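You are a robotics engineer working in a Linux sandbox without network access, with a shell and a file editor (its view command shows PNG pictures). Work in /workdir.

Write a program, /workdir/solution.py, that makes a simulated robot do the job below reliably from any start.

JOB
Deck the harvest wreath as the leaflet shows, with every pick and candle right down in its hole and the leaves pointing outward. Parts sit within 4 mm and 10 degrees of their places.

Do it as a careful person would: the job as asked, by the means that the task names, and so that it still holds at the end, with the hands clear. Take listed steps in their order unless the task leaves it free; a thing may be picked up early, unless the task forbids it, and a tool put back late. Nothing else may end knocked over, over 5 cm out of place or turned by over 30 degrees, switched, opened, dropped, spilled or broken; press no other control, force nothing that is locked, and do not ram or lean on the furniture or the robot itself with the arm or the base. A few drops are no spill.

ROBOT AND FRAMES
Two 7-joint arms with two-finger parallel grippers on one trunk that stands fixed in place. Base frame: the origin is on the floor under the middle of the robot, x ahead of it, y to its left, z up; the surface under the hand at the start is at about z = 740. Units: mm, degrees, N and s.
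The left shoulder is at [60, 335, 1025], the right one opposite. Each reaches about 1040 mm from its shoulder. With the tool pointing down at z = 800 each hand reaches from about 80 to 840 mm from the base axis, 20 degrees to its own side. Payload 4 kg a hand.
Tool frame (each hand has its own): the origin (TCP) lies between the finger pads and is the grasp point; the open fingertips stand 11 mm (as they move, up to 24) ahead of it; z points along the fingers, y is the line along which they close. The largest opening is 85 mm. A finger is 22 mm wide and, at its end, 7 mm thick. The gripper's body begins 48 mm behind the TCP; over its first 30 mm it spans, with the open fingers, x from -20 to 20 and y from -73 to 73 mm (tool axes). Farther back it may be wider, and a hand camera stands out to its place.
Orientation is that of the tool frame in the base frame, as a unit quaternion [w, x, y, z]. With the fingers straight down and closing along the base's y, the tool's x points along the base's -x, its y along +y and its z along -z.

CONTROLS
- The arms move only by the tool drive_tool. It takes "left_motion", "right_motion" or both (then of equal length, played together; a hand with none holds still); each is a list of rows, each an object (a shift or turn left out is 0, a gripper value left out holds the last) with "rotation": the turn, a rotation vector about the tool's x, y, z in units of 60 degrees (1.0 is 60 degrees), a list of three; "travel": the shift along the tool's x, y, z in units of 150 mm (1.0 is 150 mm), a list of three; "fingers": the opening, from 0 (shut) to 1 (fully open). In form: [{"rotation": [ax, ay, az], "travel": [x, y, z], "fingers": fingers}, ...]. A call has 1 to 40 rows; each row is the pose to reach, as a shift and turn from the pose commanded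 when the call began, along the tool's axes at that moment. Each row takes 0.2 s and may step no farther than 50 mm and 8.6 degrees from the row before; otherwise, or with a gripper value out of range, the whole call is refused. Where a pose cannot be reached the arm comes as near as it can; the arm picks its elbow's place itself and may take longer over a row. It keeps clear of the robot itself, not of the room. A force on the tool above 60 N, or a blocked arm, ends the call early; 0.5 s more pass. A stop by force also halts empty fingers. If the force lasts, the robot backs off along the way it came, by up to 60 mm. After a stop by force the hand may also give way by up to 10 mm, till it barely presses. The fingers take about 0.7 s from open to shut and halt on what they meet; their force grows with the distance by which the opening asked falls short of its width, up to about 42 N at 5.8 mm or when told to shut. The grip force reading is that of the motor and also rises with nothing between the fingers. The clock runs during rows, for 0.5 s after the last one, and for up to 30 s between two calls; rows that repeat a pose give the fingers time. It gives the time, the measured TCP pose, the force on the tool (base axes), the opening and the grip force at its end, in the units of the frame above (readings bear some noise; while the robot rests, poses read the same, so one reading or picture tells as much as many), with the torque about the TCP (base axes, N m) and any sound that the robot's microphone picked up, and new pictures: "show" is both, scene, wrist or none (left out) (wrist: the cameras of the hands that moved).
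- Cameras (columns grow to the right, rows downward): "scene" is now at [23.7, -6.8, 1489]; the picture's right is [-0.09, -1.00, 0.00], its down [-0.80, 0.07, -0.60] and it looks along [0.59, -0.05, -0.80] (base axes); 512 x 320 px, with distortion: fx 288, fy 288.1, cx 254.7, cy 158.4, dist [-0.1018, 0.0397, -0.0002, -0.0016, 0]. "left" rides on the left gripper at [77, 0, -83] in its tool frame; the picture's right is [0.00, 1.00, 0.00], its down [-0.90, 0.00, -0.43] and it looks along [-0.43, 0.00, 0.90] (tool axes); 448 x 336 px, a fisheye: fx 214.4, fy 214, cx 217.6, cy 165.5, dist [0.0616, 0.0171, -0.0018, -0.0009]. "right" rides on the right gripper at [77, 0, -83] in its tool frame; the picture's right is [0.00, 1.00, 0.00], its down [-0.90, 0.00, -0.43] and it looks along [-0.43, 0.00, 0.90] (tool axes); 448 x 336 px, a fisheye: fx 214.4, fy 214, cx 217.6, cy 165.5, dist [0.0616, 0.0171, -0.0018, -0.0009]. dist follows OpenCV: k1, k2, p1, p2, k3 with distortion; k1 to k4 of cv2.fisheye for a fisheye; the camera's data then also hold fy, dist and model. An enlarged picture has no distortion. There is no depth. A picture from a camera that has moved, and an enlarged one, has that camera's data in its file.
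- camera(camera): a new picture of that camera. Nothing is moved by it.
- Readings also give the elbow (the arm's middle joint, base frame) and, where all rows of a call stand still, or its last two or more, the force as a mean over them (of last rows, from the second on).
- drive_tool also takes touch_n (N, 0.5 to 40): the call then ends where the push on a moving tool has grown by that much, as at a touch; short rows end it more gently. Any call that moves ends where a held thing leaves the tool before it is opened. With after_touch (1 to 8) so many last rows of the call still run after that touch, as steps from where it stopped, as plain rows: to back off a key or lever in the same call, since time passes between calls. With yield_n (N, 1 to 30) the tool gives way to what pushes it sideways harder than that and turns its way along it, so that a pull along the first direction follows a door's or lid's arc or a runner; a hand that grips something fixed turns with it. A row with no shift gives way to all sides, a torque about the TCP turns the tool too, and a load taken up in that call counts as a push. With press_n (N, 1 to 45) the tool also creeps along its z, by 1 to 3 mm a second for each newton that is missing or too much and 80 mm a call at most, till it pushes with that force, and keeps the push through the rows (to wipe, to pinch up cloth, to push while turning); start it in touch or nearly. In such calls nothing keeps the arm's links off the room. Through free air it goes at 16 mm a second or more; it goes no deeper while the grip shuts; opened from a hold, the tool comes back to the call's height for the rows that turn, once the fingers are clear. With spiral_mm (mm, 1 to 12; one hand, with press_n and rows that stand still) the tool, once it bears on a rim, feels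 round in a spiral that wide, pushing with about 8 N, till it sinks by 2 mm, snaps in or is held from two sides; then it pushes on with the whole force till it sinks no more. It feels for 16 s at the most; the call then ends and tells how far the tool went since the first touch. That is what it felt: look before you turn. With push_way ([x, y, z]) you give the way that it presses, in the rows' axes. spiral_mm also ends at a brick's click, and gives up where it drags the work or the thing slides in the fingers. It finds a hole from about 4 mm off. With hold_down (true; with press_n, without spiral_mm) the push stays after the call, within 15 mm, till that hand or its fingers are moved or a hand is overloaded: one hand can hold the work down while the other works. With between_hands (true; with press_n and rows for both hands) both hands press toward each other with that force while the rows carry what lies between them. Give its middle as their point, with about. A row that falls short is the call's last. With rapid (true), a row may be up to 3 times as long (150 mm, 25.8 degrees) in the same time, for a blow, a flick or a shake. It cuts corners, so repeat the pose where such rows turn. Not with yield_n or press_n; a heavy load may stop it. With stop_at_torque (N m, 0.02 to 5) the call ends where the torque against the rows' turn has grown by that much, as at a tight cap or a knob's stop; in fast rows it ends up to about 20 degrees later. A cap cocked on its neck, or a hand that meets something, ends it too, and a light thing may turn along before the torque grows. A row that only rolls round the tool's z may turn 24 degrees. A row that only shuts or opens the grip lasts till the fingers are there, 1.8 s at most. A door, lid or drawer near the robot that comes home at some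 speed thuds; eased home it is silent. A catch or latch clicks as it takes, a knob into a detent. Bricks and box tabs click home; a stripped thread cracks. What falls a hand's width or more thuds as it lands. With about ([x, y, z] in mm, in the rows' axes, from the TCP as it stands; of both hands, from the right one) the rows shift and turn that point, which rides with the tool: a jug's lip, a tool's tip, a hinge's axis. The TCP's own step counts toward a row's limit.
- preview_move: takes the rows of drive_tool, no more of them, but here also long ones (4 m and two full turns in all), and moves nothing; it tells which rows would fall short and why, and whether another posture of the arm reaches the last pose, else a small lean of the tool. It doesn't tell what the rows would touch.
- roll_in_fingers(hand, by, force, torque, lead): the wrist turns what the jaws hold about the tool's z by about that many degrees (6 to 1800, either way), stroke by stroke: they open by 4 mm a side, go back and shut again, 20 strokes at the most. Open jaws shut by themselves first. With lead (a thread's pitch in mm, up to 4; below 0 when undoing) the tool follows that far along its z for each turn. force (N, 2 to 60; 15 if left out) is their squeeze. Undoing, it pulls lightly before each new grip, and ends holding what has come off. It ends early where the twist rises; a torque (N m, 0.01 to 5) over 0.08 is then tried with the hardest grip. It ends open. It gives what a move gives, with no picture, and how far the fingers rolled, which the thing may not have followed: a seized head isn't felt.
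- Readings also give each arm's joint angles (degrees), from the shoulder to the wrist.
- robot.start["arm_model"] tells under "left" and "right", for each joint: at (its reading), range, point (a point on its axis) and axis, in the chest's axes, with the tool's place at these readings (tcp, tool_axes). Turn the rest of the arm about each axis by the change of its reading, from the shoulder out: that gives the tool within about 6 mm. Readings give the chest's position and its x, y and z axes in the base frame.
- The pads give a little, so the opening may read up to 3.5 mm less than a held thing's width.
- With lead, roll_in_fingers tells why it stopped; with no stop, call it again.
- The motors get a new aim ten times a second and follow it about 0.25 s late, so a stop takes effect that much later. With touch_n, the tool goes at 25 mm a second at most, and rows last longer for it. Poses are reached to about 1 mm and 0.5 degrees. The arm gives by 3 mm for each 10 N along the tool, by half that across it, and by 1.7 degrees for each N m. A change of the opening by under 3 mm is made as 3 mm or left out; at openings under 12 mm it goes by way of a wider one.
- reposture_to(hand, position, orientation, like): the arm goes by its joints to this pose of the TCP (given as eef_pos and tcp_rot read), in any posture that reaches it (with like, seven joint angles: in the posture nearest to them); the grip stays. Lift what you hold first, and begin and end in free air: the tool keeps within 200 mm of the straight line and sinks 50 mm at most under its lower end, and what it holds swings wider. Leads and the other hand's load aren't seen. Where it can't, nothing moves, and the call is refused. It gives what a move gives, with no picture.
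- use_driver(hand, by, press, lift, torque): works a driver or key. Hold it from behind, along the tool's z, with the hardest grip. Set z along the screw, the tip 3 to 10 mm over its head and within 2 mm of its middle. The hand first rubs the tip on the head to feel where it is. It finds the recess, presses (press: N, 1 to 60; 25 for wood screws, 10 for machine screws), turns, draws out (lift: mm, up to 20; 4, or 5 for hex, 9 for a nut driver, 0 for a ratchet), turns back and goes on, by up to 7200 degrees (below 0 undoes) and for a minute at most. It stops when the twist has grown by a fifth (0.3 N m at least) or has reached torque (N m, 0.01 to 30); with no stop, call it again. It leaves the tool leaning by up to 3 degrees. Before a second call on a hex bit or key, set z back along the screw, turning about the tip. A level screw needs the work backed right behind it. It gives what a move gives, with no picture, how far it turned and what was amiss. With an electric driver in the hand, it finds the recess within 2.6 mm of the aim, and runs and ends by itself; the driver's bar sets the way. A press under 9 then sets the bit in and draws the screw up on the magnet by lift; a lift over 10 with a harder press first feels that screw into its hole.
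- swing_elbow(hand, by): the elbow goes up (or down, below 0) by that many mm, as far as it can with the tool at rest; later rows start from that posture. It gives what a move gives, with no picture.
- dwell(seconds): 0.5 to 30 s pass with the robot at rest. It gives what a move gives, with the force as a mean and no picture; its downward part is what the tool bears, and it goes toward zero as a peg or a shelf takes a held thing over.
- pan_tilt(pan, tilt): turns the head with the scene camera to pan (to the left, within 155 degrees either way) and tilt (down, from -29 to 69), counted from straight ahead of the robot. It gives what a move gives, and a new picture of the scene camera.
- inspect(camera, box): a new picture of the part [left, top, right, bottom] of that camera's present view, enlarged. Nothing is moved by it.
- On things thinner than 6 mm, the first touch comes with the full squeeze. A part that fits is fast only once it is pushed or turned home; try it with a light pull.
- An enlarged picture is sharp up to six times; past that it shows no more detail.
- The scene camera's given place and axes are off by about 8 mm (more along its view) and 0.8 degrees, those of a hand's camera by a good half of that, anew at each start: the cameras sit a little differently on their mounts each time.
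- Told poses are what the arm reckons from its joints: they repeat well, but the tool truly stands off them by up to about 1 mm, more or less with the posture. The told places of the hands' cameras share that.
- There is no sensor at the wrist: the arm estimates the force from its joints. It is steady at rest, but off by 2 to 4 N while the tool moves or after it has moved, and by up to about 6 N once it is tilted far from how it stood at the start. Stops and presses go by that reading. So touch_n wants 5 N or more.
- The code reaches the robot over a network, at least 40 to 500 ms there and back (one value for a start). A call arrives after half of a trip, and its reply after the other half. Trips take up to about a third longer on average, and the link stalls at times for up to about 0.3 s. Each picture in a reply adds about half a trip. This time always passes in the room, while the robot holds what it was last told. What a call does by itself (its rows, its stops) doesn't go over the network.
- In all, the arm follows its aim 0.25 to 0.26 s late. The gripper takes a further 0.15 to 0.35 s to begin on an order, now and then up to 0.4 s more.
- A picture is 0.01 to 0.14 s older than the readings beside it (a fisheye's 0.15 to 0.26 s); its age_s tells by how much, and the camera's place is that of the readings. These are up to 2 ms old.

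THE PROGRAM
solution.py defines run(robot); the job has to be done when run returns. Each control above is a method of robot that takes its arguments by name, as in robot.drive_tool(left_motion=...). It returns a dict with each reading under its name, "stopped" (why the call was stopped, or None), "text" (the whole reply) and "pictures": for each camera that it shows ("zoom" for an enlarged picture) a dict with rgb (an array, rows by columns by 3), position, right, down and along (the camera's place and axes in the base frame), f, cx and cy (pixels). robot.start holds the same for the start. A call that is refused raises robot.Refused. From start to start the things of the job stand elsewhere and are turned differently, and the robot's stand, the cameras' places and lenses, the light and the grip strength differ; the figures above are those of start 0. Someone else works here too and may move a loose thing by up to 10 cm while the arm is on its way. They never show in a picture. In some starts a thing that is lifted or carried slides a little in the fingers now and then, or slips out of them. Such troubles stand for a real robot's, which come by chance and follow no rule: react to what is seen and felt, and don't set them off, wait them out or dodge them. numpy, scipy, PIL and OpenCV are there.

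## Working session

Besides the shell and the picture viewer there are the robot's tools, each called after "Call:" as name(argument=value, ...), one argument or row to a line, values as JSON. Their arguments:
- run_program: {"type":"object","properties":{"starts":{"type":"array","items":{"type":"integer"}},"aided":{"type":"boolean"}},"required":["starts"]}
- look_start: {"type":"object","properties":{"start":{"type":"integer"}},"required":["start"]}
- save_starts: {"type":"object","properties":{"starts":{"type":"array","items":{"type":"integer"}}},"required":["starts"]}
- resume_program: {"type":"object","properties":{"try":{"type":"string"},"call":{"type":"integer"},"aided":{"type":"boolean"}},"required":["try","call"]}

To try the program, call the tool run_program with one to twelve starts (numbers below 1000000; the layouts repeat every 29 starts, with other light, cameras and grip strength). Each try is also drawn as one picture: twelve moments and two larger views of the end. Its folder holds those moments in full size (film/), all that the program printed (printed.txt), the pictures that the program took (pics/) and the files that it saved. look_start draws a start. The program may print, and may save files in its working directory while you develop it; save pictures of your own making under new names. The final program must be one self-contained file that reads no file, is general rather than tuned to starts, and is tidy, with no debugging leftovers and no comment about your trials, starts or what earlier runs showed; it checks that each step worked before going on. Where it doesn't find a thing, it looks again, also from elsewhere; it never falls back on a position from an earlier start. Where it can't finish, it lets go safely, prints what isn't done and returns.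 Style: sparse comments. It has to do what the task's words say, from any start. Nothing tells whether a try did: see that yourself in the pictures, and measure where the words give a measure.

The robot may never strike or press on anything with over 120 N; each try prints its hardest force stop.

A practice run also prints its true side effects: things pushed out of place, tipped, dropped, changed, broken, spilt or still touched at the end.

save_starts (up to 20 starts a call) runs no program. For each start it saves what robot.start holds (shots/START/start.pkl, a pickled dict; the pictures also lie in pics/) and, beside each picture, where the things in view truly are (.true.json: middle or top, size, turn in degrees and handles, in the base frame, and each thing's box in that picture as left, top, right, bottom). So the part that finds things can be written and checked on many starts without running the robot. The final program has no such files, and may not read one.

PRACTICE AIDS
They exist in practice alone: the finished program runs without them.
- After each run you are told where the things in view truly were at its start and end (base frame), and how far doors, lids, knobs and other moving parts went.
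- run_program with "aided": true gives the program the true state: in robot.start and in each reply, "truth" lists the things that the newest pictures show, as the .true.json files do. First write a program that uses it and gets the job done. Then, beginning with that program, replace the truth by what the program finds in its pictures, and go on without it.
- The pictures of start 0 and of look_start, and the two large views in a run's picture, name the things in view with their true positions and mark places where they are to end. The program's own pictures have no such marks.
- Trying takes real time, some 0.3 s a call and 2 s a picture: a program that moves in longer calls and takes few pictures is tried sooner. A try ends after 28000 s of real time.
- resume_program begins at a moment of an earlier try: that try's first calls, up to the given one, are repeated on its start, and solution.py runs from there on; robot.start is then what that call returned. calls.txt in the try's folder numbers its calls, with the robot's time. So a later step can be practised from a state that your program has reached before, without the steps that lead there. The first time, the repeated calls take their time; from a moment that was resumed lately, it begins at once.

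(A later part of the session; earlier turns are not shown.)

View /workdir/v/r.png

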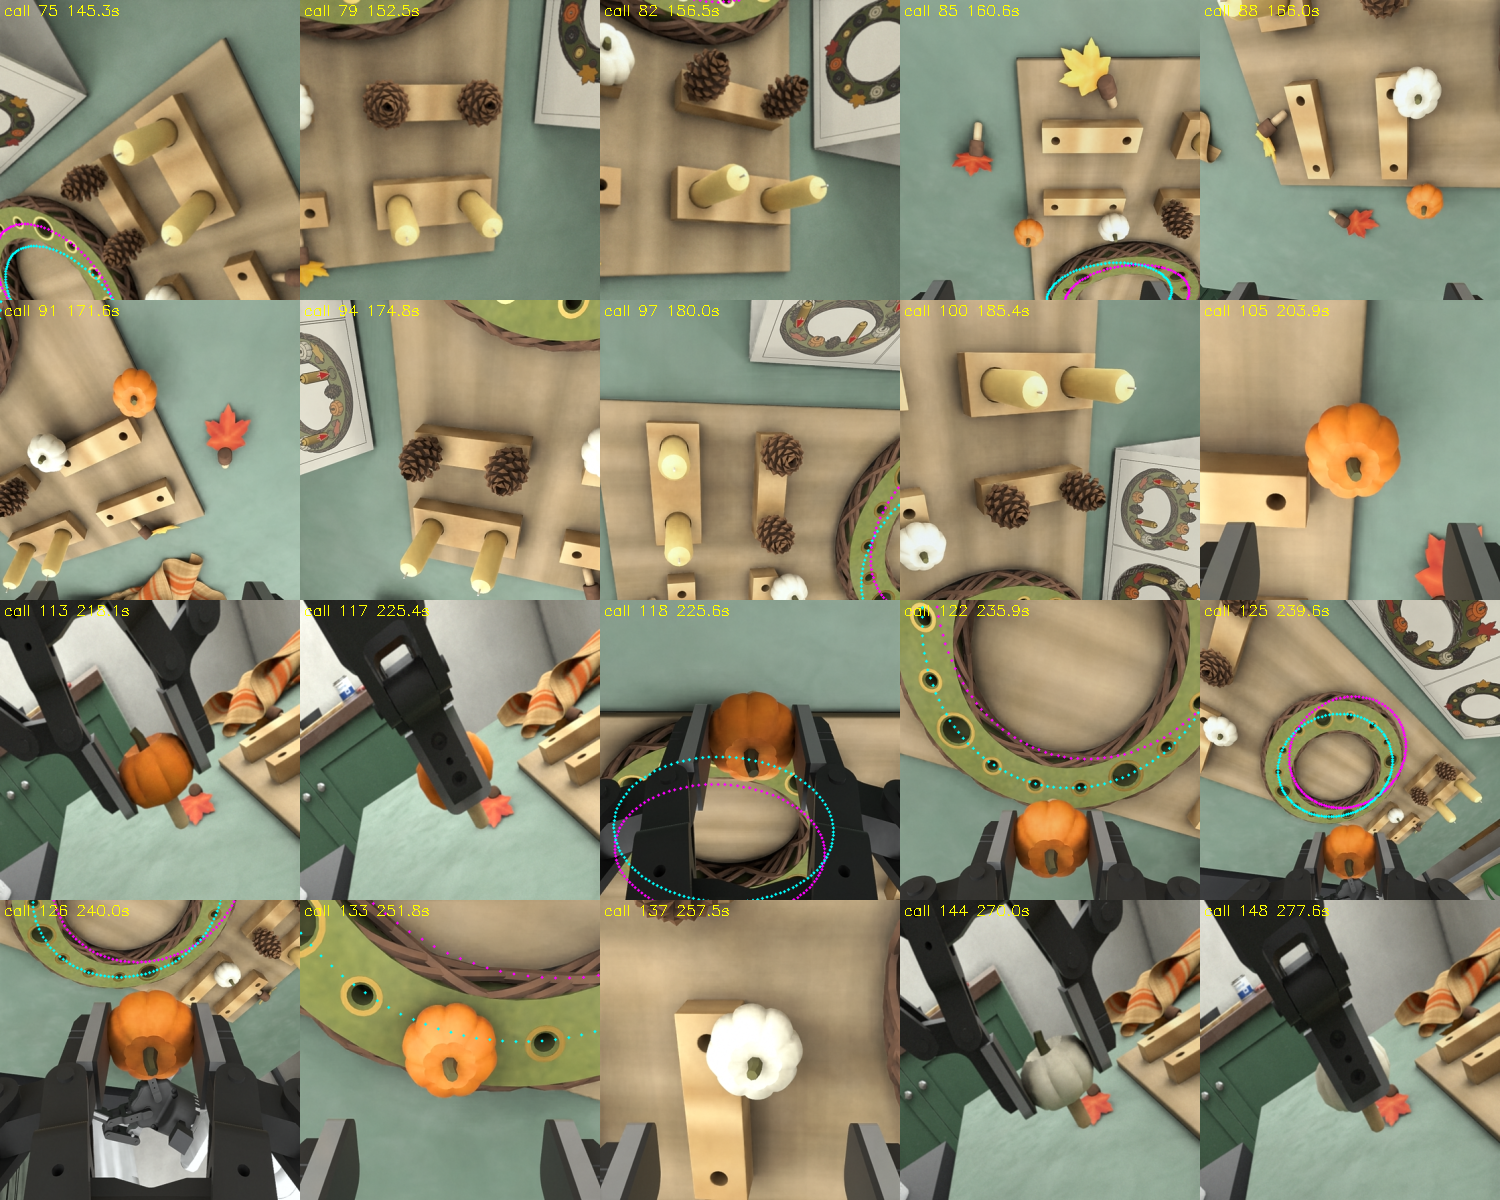

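View /workdir/runs/043_start1066/film.png

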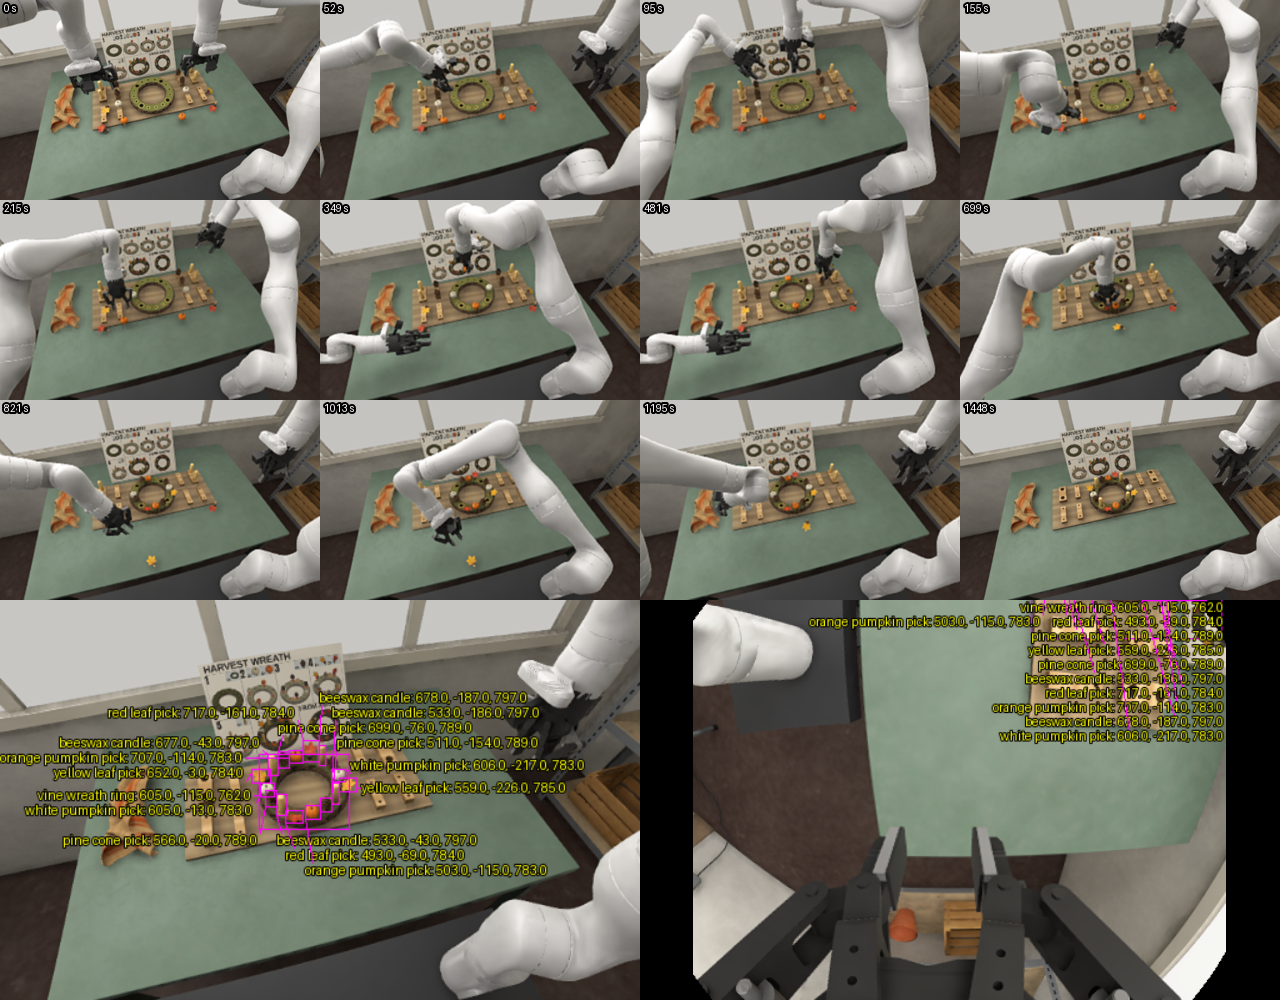

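```bash
cd /workdir && cat src/s4_arm.py
```

```text
# ---------------------------------------------------------------- arms

class Trouble(Exception):
    """A step did not work out; the caller looks again and goes on."""


class Refusal(Trouble):
    """The robot did not take a call."""


class Slip(Trouble):
    """A part has left its place between the fingers."""


class Chain:
    """An arm's kinematics."""
    REST = np.array([-10.0, 25, -45, 85, 15, 80, 0])

    def __init__(self, start, side):
        model = start['arm_model'][side]
        chest = from_axes(start['chest axes'], start['chest position'])
        self.zero, self.limits = np.array(model['at']), np.array(model['range'])
        self.points = carry(chest, np.array(model['point']))
        self.axes = unit(model['axis']) @ chest[:3, :3].T
        self.tool = chest @ from_axes(model['tool_axes'], model['tcp'])
        self.cross = np.array([np.cross(np.eye(3), axis) for axis in self.axes])

    def forward(self, Q):
        R, t = np.eye(3), np.zeros((len(Q), 3))
        joints, axes = np.empty((2, len(Q), 7, 3))
        for i, a in enumerate(np.radians(Q - self.zero).T[..., None, None]):
            joints[:, i], axes[:, i] = R @ self.points[i] + t, R @ self.axes[i]
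            R = R @ (np.eye(3) + np.sin(a) * self.cross[i] + (1 - np.cos(a)) * self.cross[i] @ self.cross[i])
            t = joints[:, i] - R @ self.points[i]
        return frame(R, t) @ self.tool, joints, axes

    def correction(self, Q, skew):
        """What takes told poses to true ones in these postures, if the joints stand so far off their readings."""
        return self.forward(Q + skew)[0] @ inv(self.forward(Q)[0])

    def solve(self, tools):
        """Elbow-up joint angles for tool poses, and how many degrees they keep from limits and singularities."""
        Q = np.tile(self.REST, (len(tools), 1))
        lo, hi = self.limits.T
        for i in range(45):
            T, joints, axes = self.forward(Q)
            now, wanted = T[:, :3, 2], tools[:, :3, 2]
            lean = unit(np.cross(now, wanted)) * np.radians(angle(now, wanted))[:, None]
            error = np.c_[(tools[:, :3, 3] - T[:, :3, 3]) / 300, lean]
            J = np.concatenate([np.cross(axes, T[:, None, :3, 3] - joints) / 300, axes], 2).swapaxes(1, 2)
            pushed = np.maximum(Q - hi + 25, 0) + np.minimum(Q - lo - 25, 0)
            ease = (self.REST - Q) * (0.2, 0.2, 0.2, 0, 0.06, 0, 0) - pushed * (0.4, 0.4, 0.4, 0, 0.4, 0.6, 0)
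            ease = np.radians(ease) * (i < 37)
            damped = J @ J.swapaxes(1, 2) + 2e-3 * np.eye(6)
            step = ease + (J.swapaxes(1, 2) @ np.linalg.solve(damped, error[..., None] - J @ ease[..., None]))[..., 0]
            step *= np.minimum(1, 0.3 / np.maximum(np.abs(step).max(1, keepdims=True), 1e-9))
            Q[:, :6] = np.clip(Q + np.degrees(step), lo, hi)[:, :6]
        T, _, axes = self.forward(Q)
        now, wanted = T[:, :3, 0], tools[:, :3, 0]
        roll = np.arctan2((np.cross(now, wanted) * axes[:, 6]).sum(1), (now * wanted).sum(1))
        Q[:, 6] = wrap(Q[:, 6] + np.degrees(roll))
        room = np.minimum(Q - lo, hi - Q) - (0, 0, 0, 3, 0, 0, 8)
        room = np.minimum(room.min(1), Q[:, 5] - 8)
        return Q, np.where(norm(error, axis=1) < 0.005, room, -99)

    def stretch(self, position, direction):
        """The wrist's distance from the shoulder for such tool poses, as a share of the arm's length."""
        shoulder, elbow, wrist = self.points[[1, 3, 5]]
        back = norm(self.tool[:3, 3] - wrist)
        return norm(position - back * direction - shoulder, axis=-1) / (norm(elbow - shoulder) + norm(wrist - elbow))

    def balls(self, Q):
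        """Points along the upper arm and forearm, whose radius is about 55 mm."""
        joints = self.forward(Q)[1]
        s = np.linspace(0, 1, 7)[:, None]
        return np.concatenate([joints[:, a, None] * (1 - s) + joints[:, b, None] * s for a, b in ((2, 3), (3, 5))], 1)


class Arm:
    def __init__(self, robot, readings, side):
        self.robot, self.readings, self.side = robot, readings, side
        self.sign = 1 if side == 'left' else -1
        self.chain = Chain(robot.start, side)
        self.lens = robot.start['pictures'][side]
        self.skew, self.error, self.bias = np.zeros(7), np.eye(4), np.eye(4)
        self.told_mount = inv(self.tool) @ camera_pose(self.lens)
        self.gain, self.sees = None, True
        self.told_pairs, self.dead_ends = [], []
        self.home = frame(turn((0, 180, 0)), (330, self.sign * 480, 1080)) @ spin(2, 90.0)
        self.world = self.other = None
        self.held, self.held_at = None, 0.0
        self.settled = True

    @property
    def told(self):
        w, x, y, z = self.readings[self.side + '_tcp_rot']
        return frame(Rotation.from_quat((x, y, z, w)).as_matrix(), self.readings[self.side + '_eef_pos'])

    @property
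    def tool(self):
        return self.correction(self.joints) @ self.bias @ self.told

    @property
    def mount(self):
        return self.told_mount @ self.error

    @property
    def joints(self):
        return np.array(self.readings[self.side + '_joint angles'])

    @property
    def opening(self):
        return float(np.clip(self.readings[self.side + '_opening'], 0, 85))

    def correction(self, posture):
        return self.chain.correction(posture[None], self.skew)[0]

    def find_bias(self):
        """Splits the told gap from tool to camera into the mount and a constant shift of the tool's reading."""
        A = np.concatenate([np.c_[tool[:3, :3], np.eye(3)] for tool, _ in self.told_pairs] + [0.2 * np.eye(6)[3:]])
        b = np.concatenate([eye - tool[:3, 3] for tool, eye in self.told_pairs] + [np.zeros(3)])
        x = np.linalg.lstsq(A, b, rcond=None)[0]
        self.told_mount[:3, 3], self.bias = x[:3], shift(x[3:])

    def call(self, control, **arguments):
        try:
            reply = control(**arguments)
        except self.robot.Refused as refusal:
            raise Refusal(f'the {self.side} arm refused a move ({refusal})')
        self.readings.update(reply)
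        self.settled = False
        if self.held and abs(self.opening - self.held_at) > 5:
            self.held_at = self.opening
            raise Slip(f'the {self.held.shape.name} slipped')
        return reply

    def drive(self, tools, opening=None, **options):
        """Drives through these poses, a row each. True if it ran to its end."""
        moves = inv(self.tool) @ tools
        turns = Rotation.from_matrix(moves[:, :3, :3]).as_rotvec(degrees=True)
        rows = [{'travel': (p / 150).tolist(), 'rotation': (r / 60).tolist()} for p, r in zip(moves[:, :3, 3], turns)]
        if opening is not None:
            rows[0]['fingers'] = float(np.clip(opening / 85, 0, 1))
        return not self.call(self.robot.drive_tool, **{self.side + '_motion': rows}, **options)['stopped']

    def slide(self, goal, step=15.0, hold=1, **options):
        move = inv(self.tool) @ goal
        rotation = Rotation.from_matrix(move[:3, :3]).as_rotvec(degrees=True)
        n = int(np.clip(np.ceil(max(norm(move[:3, 3]) / step, norm(rotation) / 6)), 1, 40 - hold))
        s = np.minimum(np.arange(1, n + hold + 1) / n, 1)[:, None]
        return self.drive(self.tool @ frame(turn(rotation * s), move[:3, 3] * s), **options)

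    def sweep(self, goal, ends):
        """Drives the tool along its way in a straight joint move between two postures, easing in and out."""
        misses = np.array([self.tool, goal])[:, :3, 3] - self.chain.forward(ends)[0][:, :3, 3]

        def along(s):
            shares = np.c_[1 - s, s]
            return shift(shares @ misses) @ self.chain.forward(shares @ ends)[0]

        s = np.linspace(0, 1, 101)
        tools = along(s)
        strides = norm(np.diff(tools[:, :3, 3], axis=0), axis=1)
        steps = np.maximum(strides / 36, rotation_between(tools[1:], tools[:-1]) / 6.5)
        rows = np.r_[0, np.cumsum(np.maximum(steps, np.ptp(ends, axis=0).max() / 800))]
        cuts = np.linspace(0, rows[-1], int(rows[-1] / 19) + 2)
        for a, b in zip(cuts, cuts[1:]):
            n = int(b - a) + 3
            speeds = np.minimum(np.minimum(np.arange(1, n + 1), np.arange(n, 0, -1)), 3)
            tools = along(np.interp(a + (b - a) * np.cumsum(speeds) / speeds.sum(), rows, s))
            if not self.drive(tools):
                raise Trouble(f'the {self.side} arm was stopped on its way')
            if not self.stands_at(tools[-1]):
                return

    def stands_at(self, pose):
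        return norm(self.tool[:3, 3] - pose[:3, 3]) < 8 and rotation_between(self.tool, pose) < 4

    def take_posture(self, pose, posture):
        """Goes by the joints where the drive fell short or has left the elbow far from its place."""
        arrived, path = self.stands_at(pose), np.linspace(self.joints, posture, 24)
        elbows = self.chain.forward(path)[1][:, 3]
        if arrived and norm(elbows[0] - elbows[-1]) < 130:
            return
        if min(self.clearance(path).min(), self.gap_to_other(path).min()) < (20 if arrived else 5):
            if not arrived:
                raise Trouble(f'the {self.side} arm fell short')
            return self.lift_elbow(elbows[-1, 2] - elbows[0, 2])
        dbg('  reposture', self.side, arrived, self.joints.round(), posture.round(), quiet=arrived)
        told = inv(self.correction(posture) @ self.bias) @ pose
        x, y, z, w = Rotation.from_matrix(told[:3, :3]).as_quat().tolist()
        try:
            stopped = self.call(self.robot.reposture_to, hand=self.side, position=told[:3, 3].tolist(),
                                orientation=[w, x, y, z], like=posture.tolist())['stopped']
        except Refusal:
            stopped = not arrived
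        if stopped:
            raise Trouble(f'the {self.side} arm did not get to its place')

    def lift_elbow(self, height):
        if height > 20:
            dbg('  elbow', self.side, height, self.joints.round())
            self.call(self.robot.swing_elbow, hand=self.side, by=float(height))

    def rise(self):
        """Lifts the elbow, and the hand too if nothing is in its way."""
        heights = np.linspace(0, np.clip(self.home[2, 3] - self.tool[2, 3], 0, 180), 16)
        tools = np.array([self.raised(self.tool, height) for height in heights])
        Q = self.chain.solve(tools)[0]
        rooms = np.array([self.clearance(Q, tools), self.gap_to_other(Q)])
        dbg('  rise', self.side, self.tool[:3, 3], self.joints.round(), rooms[:, 0], rooms.min(1))
        self.lift_elbow(300)
        if (rooms > np.minimum(rooms[:, :1] - 2.5, 12)).all():
            self.slide(tools[-1], step=20.0)

    def fingers(self, opening):
        self.drive(np.array([self.tool] * 5), opening)

    def withdraw(self, distance):
        return self.slide(self.tool @ shift(-distance * UP), step=10.0)

    def spheres(self, Q):
        """The whole arm as coarse spheres: centres for each posture, and radii."""
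        hand = np.array([(0, 28, 0, 36), (0, -28, 0, 36), (0, 42, -55, 44), (0, -42, -55, 44), (0, 0, -110, 58),
                         (72, 0, -95, 34), (45, 0, -160, 58), (0, 0, -210, 55), (0, 0, -260, 55)], float)
        balls = self.chain.balls(Q)
        centres = np.concatenate([carry(self.chain.forward(Q)[0], hand[:, :3]), balls], 1)
        return centres, np.r_[hand[:, 3], [58] * balls.shape[1]]

    def gap_to_other(self, Q, other_Q=None):
        mine, r = self.spheres(Q)
        theirs, s = self.other.spheres(self.other.joints[None] if other_Q is None else other_Q)
        return (norm(mine[:, :, None] - theirs[:, None], axis=-1) - r[:, None] - s).min((1, 2))

    def clearance(self, Q, tools=None, opening=None):
        """How far the arm and what it holds keep from the things on the table, for each posture."""
        tools = self.chain.forward(Q)[0] if tools is None else tools
        opening = self.opening if opening is None else opening
        room = np.minimum(self.world.hand_clearance(tools, opening, opening),
                          self.world.distance(self.chain.balls(Q)).min(1) - 58)
        if self.held:
            room = np.minimum(room, self.world.distance(carry(tools @ self.held.pose, self.held.shape.surface)).min(1))
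        return room

    def raised(self, tool, height):
        """The pose lifted, and drawn toward the shoulder as far as the arm's length asks for."""
        inward = unit((self.chain.points[1] - tool[:3, 3]) * (1, 1, 0))
        poses = shift(height * UP + np.outer(np.arange(0, 150, 5), inward)) @ tool
        return poses[np.argmax(self.chain.stretch(poses[:, :3, 3], poses[:, :3, 2]) < 0.975)]

    def route(self, goal, gap):
        """Straight joint moves that lead to the goal, each as its last pose and its two postures, or None."""
        lifts = (0, 45, 100, 180)
        poses = [self.raised(T, h) if h else T for T in (self.tool, goal) for h in lifts] + [self.home, self.tool]
        Q, room = self.chain.solve(np.array(poses))
        end, home, now = 4, 8, 9
        Q[now], room[now] = self.joints, 1
        if room[end] < 0:
            return None
        margins = np.full(len(Q), 12.0)
        margins[[0, end, now]] = np.minimum(self.clearance(Q[[0, end, now]]) - 2.5, 12)
        gap = min(gap, self.gap_to_other(Q[[now]])[0] - 3)

        @lru_cache(maxsize=None)
        def free(a, b):
            path = np.linspace(Q[a], Q[b], int(np.abs((Q[b] - Q[a]) * (1, 1, 1, 1, 0.5, 0.5, 0.2)).max() / 1.5) + 3)
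            X = self.chain.forward(path)[0][:, :3, 3]
            stray = norm(X[:, None] - np.linspace(X[0], X[-1], 20), axis=-1).min(1).max()
            return (stray < 260 and X[:, 2].min() > min(X[0, 2], X[-1, 2]) - 40 and self.gap_to_other(path).min() > gap
                    and self.clearance(path).min() > min(margins[a], margins[b]))

        options = sorted(itertools.product(range(4), range(4, 8)), key=lambda o: lifts[o[0]] + lifts[o[1] - 4])
        # Where the elbow has strayed, the tool can still take the way that it would in the usual posture.
        for middle, start in itertools.product(((), (home,)), (now, 0)):
            for a, b in options:
                stops = list(dict.fromkeys((start, a or start, *middle, b, end)))
                legs = list(zip(stops, stops[1:]))
                if (room[stops] >= 0).all() and all(free(*leg) for leg in legs):
                    return [(poses[j], Q[[i, j]]) for i, j in legs]
        return None

    def travel(self, goal, gap=40.0):
        """A move through free air; the other arm makes way where it has to."""
        if norm(goal[:3, 3] - self.tool[:3, 3]) < 2 and rotation_between(goal, self.tool) < 1:
            return
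        legs = self.route(goal, gap)
        if legs is None and gap > 10 and not self.other.held:
            if self.other.route(self.other.home, 10) is None:
                self.travel(self.home, gap=10)
            self.other.travel(self.other.home, gap=10)
            legs = self.route(goal, gap)
        if legs is None:
            dbg('  no route', self.side, goal[:3, 3], goal[:3, 2], self.chain.solve(goal[None]), self.clearance(self.chain.solve(goal[None])[0]))
            self.rise()
            legs = self.route(goal, gap)
        self.dead_ends.append((goal, 120))
        if legs is None:
            raise Trouble(f'the {self.side} arm has no clear way')
        try:
            for pose, postures in legs:
                self.sweep(pose, postures)
                self.take_posture(pose, postures[1])
        except Slip:
            self.dead_ends.pop()
            raise
        self.dead_ends.pop()

    def shoot(self, target, radius):
        """An enlarged picture of a ball around the target, once both arms are at rest."""
        if not (self.settled and self.other.settled):
            self.call(self.robot.dwell, seconds=0.5)
            self.settled = self.other.settled = True
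        lens = self.lens
        x = carry(inv(self.tool @ self.mount), target)
        off = np.radians(angle(x, UP))
        middle = unit(x[:2]) * lens['f'] * off * (1 + lens['dist'][0] * off ** 2) + (lens['cx'], lens['cy'])
        half = max(lens['f'] * np.arctan(radius / norm(x)), 37)
        size = np.array(lens['rgb'].shape[1::-1])
        middle = np.clip(middle, 20, size - 20)
        box = np.r_[np.maximum(middle - half, 0), np.minimum(middle + half, size)]
        picture = self.robot.inspect(camera=self.side, box=np.round(box).astype(int).tolist())['pictures']['zoom']
        self.told_pairs.append((self.told, np.array(picture['position'])))
        if self.gain is None:
            self.gain = colour_gain(picture['rgb'])
        view = View.of(picture, self.correction(self.joints) @ camera_pose(picture) @ self.error, self.gain)
        for arm in (self, self.other):
            view.hide_hand(arm.tool, arm.opening)
        return view

    def looks(self, target, radius, distance, count, twist=0.0):
        """Pictures of the target from well separated directions; twist also varies the camera's roll."""
        sights = np.concatenate([[-UP]] + [circle(n) * np.sin(a) - UP * np.cos(a) for n, a in ((8, 0.3), (12, 0.56))])
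        cameras = (frame(p=target - sights * distance) @ pointing(sights))[:, None] @ spin(2, np.arange(0, 360, 30.0))
        tools = cameras.reshape(-1, 4, 4) @ spin(0, -13.0) @ inv(self.mount)
        sights = np.repeat(sights, 12, 0)
        Q, room = self.chain.solve(tools)
        usable, taken = room > 4, []
        while len(taken) < count and usable.any():
            cost = (np.abs(Q - self.joints) * (1, 1, 1, 1, 1, 1, 0.6)).max(1) / 12 + np.maximum(15 - room, 0) / 4
            if taken:
                rolls = np.minimum(np.abs(Q[:, 6] - Q[taken, 6:]), 90)
                cost -= (np.minimum(angle(sights, sights[taken, None]), 45) + twist * rolls).min(0)
            else:
                cost -= angle(sights, -UP) / 4
            i = np.argmin(np.where(usable, cost, np.inf))
            usable[i] = False
            if self.clearance(Q[i:i + 1])[0] < 20:
                continue
            try:
                self.travel(tools[i])
            except Slip:
                raise
            except Trouble:
                usable &= rotation_between(tools, tools[i]) > 35
                continue
            taken.append(i)
            yield self.shoot(target, radius)
```

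```bash
cd /workdir && cat src/s7_job.py
```

```text
# ---------------------------------------------------------------- the job

def in_tool_frame(view, tool):
    return View(view.rgb, view.f, view.centre, inv(tool) @ view.pose, view.open)


class Decker(Bench):
    """Takes the parts one by one and sets them in."""

    def __init__(self, robot):
        super().__init__(robot)
        self.tries, self.reseated, self.mishaps = dict.fromkeys(SHAPES, 0), [], []
        self.last, self.busy_with = self.arms[0], None

    def mishaps_near(self, part, reach):
        return sum(norm(part.middle - place) < reach for place in self.mishaps)

    def confirm(self, arm, part, trust):
        """The part's pose as one more picture corrects it, or None if it is not there."""
        if not arm.sees:
            return part.pose
        shape, sunk = part.shape, self.world.sunk(part.pose)
        sight = Sight(arm.shoot(part.middle, shape.radius + 25), shape, part.middle, 0.5, slack=0.2)
        pose, (share,) = refine([sight], part.pose, sunk, (5, 4, 3, 2, 2), trust)
        dbg('confirm', part.kind, share, carry(pose, shape.anchor) - carry(part.pose, shape.anchor), shape.turned_by(pose, part.pose), view=(sight, pose, sunk), quiet=share > 0.65)
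        needed = 0.5 * 0.75 ** self.mishaps_near(part, 4)
        near = shape.moved_by(pose, part.pose) < 3.5 and shape.turned_by(pose, part.pose) < 8
        return pose if near and share > needed else None

    def grip(self, arm, part, grasp):
        shape, world = part.shape, self.world
        arm.fingers(opening_at(world, part.pose @ grasp, part))
        arm.travel(part.pose @ grasp @ shift(-APPROACH * UP))
        lean = 0.2 if part.tilt < 0.1 else 1.5
        pose = self.confirm(arm, part, (1, 1, 0.7, lean, lean, 2))
        if pose is None:
            raise Trouble(f'the {shape.name} has moved')
        part.pose, tool = pose, pose @ grasp
        arm.dead_ends.append((tool, 25))
        arm.slide(tool @ shift(-40 * UP))
        if not arm.slide(tool, hold=2, touch_n=12) and norm(arm.tool[:3, 3] - tool[:3, 3]) > 3:
            raise Trouble(f'the fingers met something at the {shape.name}')
        arm.fingers(0)
        dbg('grip', arm.opening, arm.readings[arm.side + '_contact_force'], (inv(tool) @ arm.tool)[:3, 3], quiet=True)
        if abs(arm.opening - shape.width) > 5:
            raise Trouble(f'the fingers missed the {shape.name}')
        arm.dead_ends.pop()
        held = inv(arm.tool) @ pose
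        anchor = carry(held, shape.anchor)
        arm.held = Part(part.kind, shift((0, -anchor[1], 0)) @ swung(held, anchor, held[:3, 2] * (1, 0, 1)), 0.8)
        arm.held_at = arm.opening
        world.parts.remove(part)

    def let_go(self, arm):
        part = self.busy_with = arm.held
        part.pose, arm.held = arm.tool @ part.pose, None
        self.world.parts.append(part)
        arm.fingers(opening_at(self.world, arm.tool, part))
        arm.withdraw(APPROACH)
        return part

    def own_sight(self, arm):
        part = arm.held
        view = arm.shoot(carry(arm.tool, part.middle), part.shape.radius + 25)
        return Sight(in_tool_frame(view, arm.tool), part.shape, part.middle, 0.35, slack=0.3)

    def sits_as_known(self, arm):
        """Checks the part in the fingers with the hand's own camera, and corrects its pose a little."""
        part, sight = arm.held, self.own_sight(arm)
        pose, (share,) = refine([sight], part.pose, 0, (6, 4, 3, 2, 2), (0.7, 0.5, 0.7, 2, 1, 3))
        dbg('own', share, part.shape.moved_by(pose, part.pose), part.shape.turned_by(pose, part.pose), pose[:3, 3] - part.pose[:3, 3], view=(sight, pose, 0), held=(arm, part.pose, pose), quiet=share > 0.75 * part.quality)
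        moved = part.shape.moved_by(pose, part.pose) > 1.8 or part.shape.turned_by(pose, part.pose) > 6
        if moved or share < 0.75 * part.quality:
            part.quality = min(share, part.quality)
            return False
        part.pose = pose
        return True

    def station(self, arm):
        """Two poses in which the hand shows its part, and from where the other hand looks at it."""
        place, other = carry(self.world.board, (-BOARD_SIZE[0] - 75, 0, 130)) * (1, 0, 1), arm.other
        yaw, down, roll = lattice((90, 70, 50), (18, 26), (0, 30, -30, 60, -60)).reshape(-1, 3).T
        sights = shift(place - 25 * UP) @ spin(2, yaw * arm.sign) @ spin(1, 90 + down) @ spin(2, roll - 90)
        posts = sights @ shift(-205 * UP) @ spin(0, -24.0) @ inv(other.mount)
        Q, slack = other.chain.solve(posts)
        room = np.minimum(slack, 25) + 2 * np.minimum(other.clearance(Q), 25)
        best = np.argmax(room - down / 2 - np.abs(roll) / 10 + yaw / 20)
        tools = shift(place) @ spin(2, yaw[best] * arm.sign + np.arange(0, 360, 90)) @ spin(1, 180.0)
        Q, slack = arm.chain.solve(tools)
        pin_hidden = (tools @ arm.held.pose)[:, :3, 2] @ unit(sights[best, :3, 2] * (1, 1, 0)) < -0.5
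        order = np.argsort(np.abs(Q[:, 6] - arm.joints[6]) + 400 * pin_hidden + 1000 * (slack < 5))
        return [tools[order[0]], next(tools[i] for i in order if (i - order[0]) % 2)], posts[best]

    def measure(self, arm):
        """Finds with both hands' cameras how the part lies in the fingers."""
        part, shape = arm.held, arm.held.shape
        tools, post = self.station(arm)
        views = []
        for tool in tools if arm.other.sees else ():
            arm.travel(tool)
            arm.other.travel(post, gap=8)
            views.append(in_tool_frame(arm.other.shoot(carry(arm.tool, part.middle), shape.radius + 35), arm.tool))
        sights = [Sight(view, shape, part.middle, 0.4, slack=0.7) for view in views]
        if arm.sees:
            sights.append(self.own_sight(arm))
        coarse = [Sight(sight.view, shape, part.middle, 1.3) for sight in sights]
        pivot = shift(carry(part.pose, shape.anchor))
        x, z, lean = lattice(range(-9, 10, 3), range(-12, 16, 3), range(-90, 91, 10)).reshape(-1, 3).T
        poses = shift(np.c_[x, 0 * x, z]) @ pivot @ spin(1, lean) @ inv(pivot) @ part.pose
        scores = np.array([sum(sight.evidence(pose, 0) for sight in coarse) for pose in poses])
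        fits = [refine(sights, pose, 0, (5, 4, 3, 2, 2, 1.5)) for pose in [part.pose, *poses[np.argsort(-scores)[:3]]]]
        pose, shares = max(fits, key=lambda fit: sum(s.evidence(fit[0], 0) for s in sights) + 1500 * fit[1].mean())
        dbg('measure', shares, pose[:3, 3] - part.pose[:3, 3], shape.turned_by(pose, part.pose), held=(arm, part.pose, pose))
        for sight in sights: dbg(view=(sight, pose, 0))
        if shares.mean() < 0.45:
            raise Trouble(f'the {shape.name} was not made out in the fingers')
        unmoved = shape.moved_by(pose, part.pose) < 1.5 and shape.turned_by(pose, part.pose) < 5
        part.pose, part.quality = right_way_round(sights, pose), min(shares[-1], part.quality if unmoved else 0.8)

    def insert(self, arm, seat, attempt):
        """Sets the held part in, feeling farther around with each attempt. False if it is still in the fingers."""
        world, part, depth = self.world, arm.held, arm.held.shape.depth
        hole = norm(world.mouths() - seat[:3, 3], axis=1).argmin()
        in_ring, tool = inv(world.ring) @ shift(-UP) @ seat, seat @ inv(part.pose)
        arm.travel(arm.raised(tool @ shift(-90 * UP), 90 * (1 + tool[2, 2])))
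        if arm.sees and not self.follow_ring(arm.shoot(world.mouths()[hole], 115)):
            self.find_ring_again(arm)
        if arm.sees and not self.sits_as_known(arm):
            return False
        tool = world.ring @ in_ring @ inv(part.pose)
        arm.travel(shift((depth + 16) * UP) @ tool)
        for aside in [np.zeros(3), *1.7 * attempt * circle(4 + attempt)][:None if attempt else 1]:
            if arm.slide(shift(aside + (depth + 4) * UP) @ tool, step=6.0, hold=2, touch_n=9):
                arm.slide(shift(aside - 1.5 * UP) @ tool, step=3.0, touch_n=9)
            if 2 < arm.tool[2, 3] - tool[2, 3] < depth - 2.8:
                dbg('firm', hole, arm.tool[2, 3] - tool[2, 3])
                arm.slide(shift(aside - 1.5 * UP) @ tool, step=3.0, touch_n=18)
            short = arm.tool[2, 3] - tool[2, 3]
            dbg('insert', hole, short, arm.tool[:2, 3] - tool[:2, 3], arm.readings[arm.side + '_contact_force'], quiet=short < 2.5)
            if short < depth - 7:
                self.let_go(arm)
                part.pose = world.seat(hole)
                pose = self.confirm(arm, part, (2, 2, 2, 3, 3, 8))
                if pose is None:
                    self.review(part)
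                else:
                    part.hole, part.pose = hole, pose
                return True
            arm.slide(shift(7 * UP) @ arm.tool, step=4.0)
        arm.slide(shift(15 * UP) @ arm.tool)
        return False

    def lay_down(self, arm):
        world, part = self.world, arm.held
        pose = plan_place(arm, rests(world, part), 40)
        if pose is None:
            reach = max(carry(part.pose, part.shape.surface)[:, 2].max(), 25)
            tools = shift(free_spot(world, part) + (reach + 3) * UP) @ spin(2, np.arange(0, 360, 30)) @ spin(1, 180.0)
            pins = (tools @ part.pose)[:, :3, 3] - carry(tools, part.middle)
            tool = tools[np.argmax(pins @ (-0.6, arm.sign, 0) - 999 * (arm.chain.solve(tools)[1] < 5))]
        else:
            tool = pose @ inv(part.pose)
        arm.travel(shift(35 * UP) @ tool)
        arm.slide(tool, touch_n=7)
        self.review(self.let_go(arm))

    def stroke(self, part, arm, tools):
        """Pushes the part with the shut fingertips, and looks at what came of it."""
        dbg('STROKE', part.kind, part.middle, arm.side, angle(tools[0, :3, 2], -UP), tools[-1, :3, 3] - tools[0, :3, 3])
        arm.fingers(0)
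        arm.travel(shift(APPROACH * UP) @ tools[0])
        arm.slide(shift(20 * UP) @ tools[0])
        arm.slide(tools[0], step=3.0, touch_n=6)
        dbg(' touch', arm.tool[:3, 3] - tools[0, :3, 3], arm.readings[arm.side + '_contact_force'])
        arm.drive(shift(max(arm.tool[2, 3] - tools[0, 2, 3] - 2.5, 0) * UP) @ tools, touch_n=12)
        dbg(' stroked', arm.tool[:3, 3] - tools[-1, :3, 3], arm.readings[arm.side + '_contact_force'])
        arm.slide(shift(45 * UP) @ arm.tool, step=7.0)
        self.review(part)

    def fill(self, loose):
        """Brings one of these parts into the ring, or at least into a better pose."""
        world = self.world
        part = min(loose, key=lambda p: (self.mishaps_near(p, 30), -np.sign(p.middle[1]) * self.last.sign, p.tilt))
        self.busy_with = part
        limit = (12 if part.shape.round else 24) + 3 * self.tries[part.kind]
        self.tries[part.kind] += 1
        direct = plan_pick(self.arms, part, seats(world, part), limit)
        plan = direct or plan_pick(self.arms, part, rests(world, part), 60) or plan_pick(self.arms, part, None, 60)
        if plan is None:
            plan = self.mishaps_near(part, 60) and not world.sunk(part.pose) and plan_drag(self.arms, part)
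            if not plan:
                raise Trouble(f'there is no room to take the {part.shape.name}')
            return self.stroke(part, *plan)
        arm = self.last = plan[0]
        dbg('PICK', part.kind, part.middle, part.tilt, arm.side, angle((part.pose @ plan[1])[:3, 2], -UP), clearance_at(world, (part.pose @ plan[1])[None], part), 'direct' if direct else 'REST')
        self.grip(arm, part, plan[1])
        sunk = world.sunk(part.pose)
        if not arm.slide(shift((sunk + 20) * UP) @ arm.tool, step=7.0):
            raise Trouble(f'the {part.shape.name} did not come free')
        unsure = not arm.sees or (part.shape.round and not sunk)
        for attempt in range(4 if direct else 0):
            if attempt or unsure:
                self.measure(arm)
            seat = plan_place(arm, seats(world, arm.held), limit + 6)
            if seat is None:
                break
            if self.insert(arm, seat, attempt):
                self.tries[part.kind] = 0
                return
        dbg('lay down')
        self.lay_down(arm)

    def reseat(self, part):
        """Turns a part in its hole and pushes it down. It is not pulled out, as the ring might come with it."""
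        world, self.busy_with = self.world, part
        self.reseated.append(part.hole)
        plan = world.seating(part)[2] > 5 and plan_turn(self.arms, part)
        if plan:
            return self.stroke(part, *plan)
        seat = world.seat(part.hole)
        if part.shape.round:
            seat = seat @ spin(2, heading(inv(seat) @ part.pose))
        plan = plan_pick(self.arms, part, (seat @ spins(part.shape), 0.0), 60)
        if plan is None:
            raise Trouble(f'there is no room to put the {part.shape.name} right')
        arm, grasp = plan
        dbg('RESEAT', part.kind, part.hole, world.seating(part), arm.side, angle((part.pose @ grasp)[:3, 2], -UP), clearance_at(world, (part.pose @ grasp)[None], part))
        self.grip(arm, part, grasp)
        arm.slide(shift(-1.5 * UP) @ seat @ inv(arm.held.pose), step=3.0, hold=2, touch_n=12)
        self.review(self.let_go(arm))

    def check(self):
        """Looks the wreath over, and takes a closer look at what does not seem to sit right."""
        world = self.world
        seated = [part for part in world.parts if part.hole is not None]
        arm = min(self.arms, key=lambda arm: (not arm.sees, norm(arm.tool[:3, 3] - world.ring[:3, 3])))
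        views = list(arm.looks(world.ring[:3, 3] + 20 * UP, 165, 310, 3))
        if world.empty_holes() and not any(self.follow_ring(view) for view in views):
            self.find_ring_again(arm)
            views = list(arm.looks(world.ring[:3, 3] + 20 * UP, 165, 310, 3))
        if not views:
            raise Trouble('the wreath could not be looked at')
        for part in seated:
            seat = world.seat(part.hole)
            sights = [Sight(view, part.shape, carry(seat, part.shape.middle), 0.5, slack=0.5) for view in views]
            pose, shares = refine(sights, seat, part.shape.depth, trust=(3, 3, 3, 4, 4, 10))
            part.quality = shares.mean()
            if part.quality > 0.4:
                part.pose = pose
        seen = [part for part in seated if part.quality > 0.4]
        if len(seen) < len(seated) / 2:
            raise Trouble('the wreath was not made out')
        if not world.empty_holes():
            collars = np.array([carry(part.pose, part.shape.depth * UP) for part in seen])
            world.ring = adjust_ring(world.ring, [part.hole for part in seen], collars)
        for part in seated:
            dbg('seat', part.kind, part.hole, world.seating(part), part.quality, quiet=part in seen and world.sits_right(part))
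            if part not in seen or not world.sits_right(part):
                self.review(part)

    def free_hand(self, arm):
        """Lays down what the hand holds, or draws it back from what it is near."""
        if arm.held and arm.opening < 3:
            part = self.busy_with = arm.held
            part.pose, arm.held = arm.tool @ part.pose, None
            part.pose[2, 3] += self.world.table + 20 - part.middle[2]
            self.world.parts.append(part)
        if arm.held:
            self.lay_down(arm)
        elif arm.clearance(arm.joints[None])[0] < 12:
            arm.fingers(arm.opening + 10)
            arm.withdraw(APPROACH)

    def recover(self):
        """Frees the hands and finds again what may have moved."""
        for arm in self.arms:
            self.free_hand(arm)
        if self.busy_with in self.world.parts:
            self.mishaps.append(self.busy_with.middle)
            self.review(self.busy_with)
        self.busy_with = None

    def advance(self, kinds):
        """Does the next thing that these kinds of parts need. False if there is none."""
        world = self.world
        if not world.loose(kinds):
            self.check()
        while self.missing(kinds) and not world.loose(kinds) and self.vain_searches < 3:
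            self.search(kinds, world.ring[:3, 3])
        askew = [part for part in world.parts
                 if part.hole is not None and self.reseated.count(part.hole) < 5 and not world.sits_right(part)]
        if world.loose(kinds):
            self.fill(world.loose(kinds))
        elif askew:
            self.reseat(askew[0])
        else:
            return False
        return True

    def complete(self, kinds):
        """Works on till all parts of these kinds are seen in their holes."""
        troubled = False
        for _ in range(30):
            try:
                if troubled:
                    self.recover()
                    troubled = False
                if not self.advance(kinds):
                    break
            except Trouble as trouble:
                print(f'Trying again, as {trouble}.')
                troubled = True
        if self.world.empty_holes(kinds):
            raise Trouble('a step could not be finished')

    def deck(self):
        self.set_up()
        for kinds in itertools.accumulate(STEPS):
            self.complete(kinds)

    def retire(self, arm):
        """Empties the hand and takes it out of the way. As a last resort, a part is set down where it is."""
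        for attempt in range(4):
            try:
                if arm.held and attempt > 1:
                    arm.slide(shift((self.world.table - arm.tool[2, 3]) * UP) @ arm.tool, touch_n=6)
                    self.let_go(arm)
                self.free_hand(arm)
                return arm.travel(arm.home)
            except Trouble as trouble:
                print(f'The {arm.side} arm is not back yet, as {trouble}.')

    def finish(self):
        for arm in self.arms:
            self.retire(arm)
        done = [part.hole for part in self.world.parts if part.hole is not None and self.world.sits_right(part)]
        left = [SHAPES[kind].name for hole, kind in enumerate(PATTERN) if hole not in done]
        print('Not in place: ' + ', '.join(left) + '.' if left else 'The wreath is decked.')


def run(robot):
    decker = Decker(robot)
    try:
        decker.deck()
    except Trouble as trouble:
        print(f'Stopped, as {trouble}.')
    finally:
        decker.finish()
```

```bash
cd /workdir && awk '$2>690 && $2<1230 {printf "%s:%s:%s ", $1,$2,substr($4,1,5)}' runs/043_start1066/calls.txt; echo; cat build.sh final.py; cat show.sh
```

```text
380:692.1:drive 381:693.2:dwell 382:693.3:inspe 383:693.4:inspe 384:695.5:drive 385:697.1:drive 386:699.5:drive 387:701.5:drive 388:703.6:drive 389:704.7:dwell 390:704.8:inspe 391:707.9:drive 392:712.3:drive 393:713.7:drive 394:714.7:dwell 395:714.8:inspe 396:716.1:drive 397:718.7:drive 398:721.0:drive 399:722.4:drive 400:724.1:drive 401:728.1:drive 402:732.1:drive 403:733.4:drive 404:734.5:dwell 405:734.6:inspe 406:734.8:inspe 407:736.9:drive 408:738.3:drive 409:740.6:drive 410:742.6:drive 411:745.0:drive 412:746.1:dwell 413:746.2:inspe 414:748.9:drive 415:752.5:drive 416:756.0:drive 417:757.1:dwell 418:757.2:inspe 419:758.6:drive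 420:761.2:drive 421:763.4:drive 422:765.0:drive 423:768.6:drive 424:772.0:drive 425:774.1:drive 426:777.3:drive 427:780.5:drive 428:781.5:dwell 429:781.6:inspe 430:781.8:inspe 431:783.9:drive 432:785.5:drive 433:787.0:drive 434:788.2:drive 435:789.4:drive 436:791.3:drive 437:793.9:drive 438:797.1:drive 439:800.2:drive 440:802.7:repos 441:803.8:dwell 442:803.8:inspe 443:807.7:drive 444:809.4:drive 445:813.9:drive 446:817.7:drive 447:821.5:drive 448:822.6:dwell 449:822.6:inspe 450:826.9:drive 451:828.0:dwell 452:828.1:inspe 453:831.1:drive 454:834.1:drive 455:836.6:repos 456:837.7:dwell 457:837.8:inspe 458:840.5:drive 459:841.5:dwell 460:841.6:inspe 461:844.9:drive 462:848.0:drive 463:849.1:dwell 464:849.2:inspe 465:852.2:drive 466:853.5:dwell 467:853.6:inspe 468:857.6:drive 469:861.5:drive 470:865.3:drive 471:868.7:drive 472:871.5:drive 473:875.4:drive 474:876.5:dwell 475:876.6:inspe 476:880.2:drive 477:881.3:dwell 478:881.4:inspe 479:884.9:drive 480:886.0:dwell 481:886.0:inspe 482:889.5:drive 483:893.8:drive 484:895.2:drive 485:896.2:dwell 486:896.3:inspe 487:897.8:drive 488:900.3:drive 489:902.3:drive 490:903.7:drive 491:905.5:drive 492:908.5:drive 493:911.4:drive 494:914.5:repos 495:915.9:drive 496:918.3:drive 497:920.3:drive 498:922.5:drive 499:924.1:drive 500:925.2:dwell 501:925.3:inspe 502:928.8:drive 503:929.8:dwell 504:929.9:inspe 505:933.8:drive 506:937.5:drive 507:941.3:drive 508:944.8:repos 509:945.9:dwell 510:945.9:inspe 511:949.2:drive 512:952.8:drive 513:956.4:drive 514:960.0:drive 515:961.0:dwell 516:961.1:inspe 517:962.4:drive 518:965.0:drive 519:967.1:drive 520:968.5:drive 521:970.7:drive 522:974.1:drive 523:975.2:dwell 524:975.3:inspe 525:975.4:inspe 526:977.7:drive 527:979.1:drive 528:981.0:drive 529:982.9:drive 530:984.9:drive 531:987.3:drive 532:988.4:dwell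 533:988.5:inspe 534:991.7:drive 535:994.0:drive 536:998.0:drive 537:1002.0:drive 538:1006.0:drive 539:1007.1:drive 540:1008.9:drive 541:1010.0:dwell 542:1010.0:inspe 543:1013.3:drive 544:1014.4:dwell 545:1014.4:inspe 546:1018.1:drive 547:1019.2:dwell 548:1019.3:inspe 549:1025.0:drive 550:1028.8:drive 551:1032.6:drive 552:1036.0:drive 553:1039.5:drive 554:1040.6:dwell 555:1040.6:inspe 556:1044.4:drive 557:1048.0:drive 558:1051.6:drive 559:1055.0:drive 560:1056.1:dwell 561:1056.2:inspe 562:1059.0:drive 563:1060.1:dwell 564:1060.2:inspe 565:1066.5:drive 566:1070.8:drive 567:1074.2:drive 568:1077.2:drive 569:1082.4:drive 570:1086.2:drive 571:1087.3:dwell 572:1087.4:inspe 573:1091.7:drive 574:1092.7:dwell 575:1092.8:inspe 576:1096.7:drive 577:1097.8:dwell 578:1097.8:inspe 579:1105.2:drive 580:1107.1:drive 581:1109.0:drive 582:1110.1:dwell 583:1110.2:inspe 584:1113.4:drive 585:1114.5:dwell 586:1114.6:inspe 587:1118.1:drive 588:1119.1:dwell 589:1119.2:inspe 590:1126.6:drive 591:1131.4:drive 592:1135.8:repos 593:1136.8:dwell 594:1136.9:inspe 595:1138.3:drive 596:1140.9:drive 597:1143.1:drive 598:1144.5:drive 599:1146.1:drive 600:1149.6:drive 601:1153.4:drive 602:1156.1:repos 603:1157.5:drive 604:1159.6:drive 605:1161.6:drive 606:1164.0:drive 607:1166.5:drive 608:1167.5:dwell 609:1167.6:inspe 610:1170.3:drive 611:1171.3:dwell 612:1171.4:inspe 613:1175.7:drive 614:1176.8:dwell 615:1176.8:inspe 616:1180.7:drive 617:1183.8:drive 618:1186.8:drive 619:1190.8:drive 620:1194.8:drive 621:1198.8:drive 622:1199.9:dwell 623:1199.9:inspe 624:1201.2:drive 625:1203.8:drive 626:1205.9:drive 627:1207.3:drive 628:1209.1:drive 629:1212.9:drive 630:1216.7:drive 631:1220.4:drive 632:1221.5:dwell 633:1221.6:inspe 634:1221.7:inspe 635:1223.4:drive 636:1224.8:drive 637:1226.4:drive 638:1227.6:drive 639:1228.5:drive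 
#!/bin/bash
cd /workdir; cat src/s*.py > /tmp/src.py; cat /tmp/src.py nodbg.py > lib.py; cat /tmp/src.py "$@" > solution.py
import glob,re,ast,collections
parts=[open(f).read().strip('\n') for f in sorted(glob.glob('src/s*.py'))]
s='\n\n\n'.join(parts)+'\n'
s=''.join(l for l in s.splitlines(True) if 'dbg(' not in l)
open('solution.py','w').write(s)
t=ast.parse(s)
loads=collections.Counter(n.id for n in ast.walk(t) if isinstance(n,ast.Name) and isinstance(n.ctx,ast.Load))
attrs=collections.Counter(n.attr for n in ast.walk(t) if isinstance(n,ast.Attribute) and isinstance(n.ctx,ast.Load))
for n in ast.walk(t):
    if isinstance(n,(ast.FunctionDef,ast.ClassDef)) and not loads[n.name] and not attrs[n.name] and not n.name.startswith('__'): print('unused def',n.name)
    if isinstance(n,ast.Attribute) and isinstance(n.ctx,ast.Store) and not attrs[n.attr]: print('unused attr',n.attr,n.lineno)
    if isinstance(n,ast.alias) and not loads[n.asname or n.name]: print('unused import',n.name)
    if isinstance(n,ast.FunctionDef):
        used={x.id for x in ast.walk(n) if isinstance(x,ast.Name) and isinstance(x.ctx,ast.Load)}
        for x in ast.walk(n):
            if isinstance(x,ast.Name) and isinstance(x.ctx,ast.Store) and x.id not in used and x.id!='_': print('unused local',n.name,x.id,x.lineno)
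        for a in n.args.args:
            if a.arg not in used and a.arg not in('self','cls'): print('unused arg',n.name,a.arg)
for n in t.body:
    if isinstance(n,ast.Assign):
        for x in ast.walk(n):
            if isinstance(x,ast.Name) and isinstance(x.ctx,ast.Store) and not loads[x.id] and x.id!='_': print('unused global',x.id)
import builtins
defined={n.id for n in ast.walk(t) if isinstance(n,ast.Name) and isinstance(n.ctx,ast.Store)}|{n.name for n in ast.walk(t) if isinstance(n,(ast.FunctionDef,ast.ClassDef,ast.ExceptHandler))}|{a.arg for a in ast.walk(t) if isinstance(a,ast.arg)}|{a.asname or a.name for a in ast.walk(t) if isinstance(a,ast.alias)}|set(dir(builtins))
print('undefined',set(loads)-defined)
L=s.splitlines(); print(len(L),'lines;',sum(len(l)>130 for l in L),'over 130;',sum(len(l)>120 for l in L),'over 120; max',max(map(len,L)))
for i,l in enumerate(L):
    if len(l)>130: print(i+1,len(l),l.strip()[:70])
show () 
{ 
    awk -v a=$2 -v b=$3 '{t=$1; sub("#","",t); if (t=="") t=$2; if (t+0>=a && t+0<=b) print}' runs/$1/dbg.txt | sed 's/  */ /g' | cut -c1-${4:-170}
}
```

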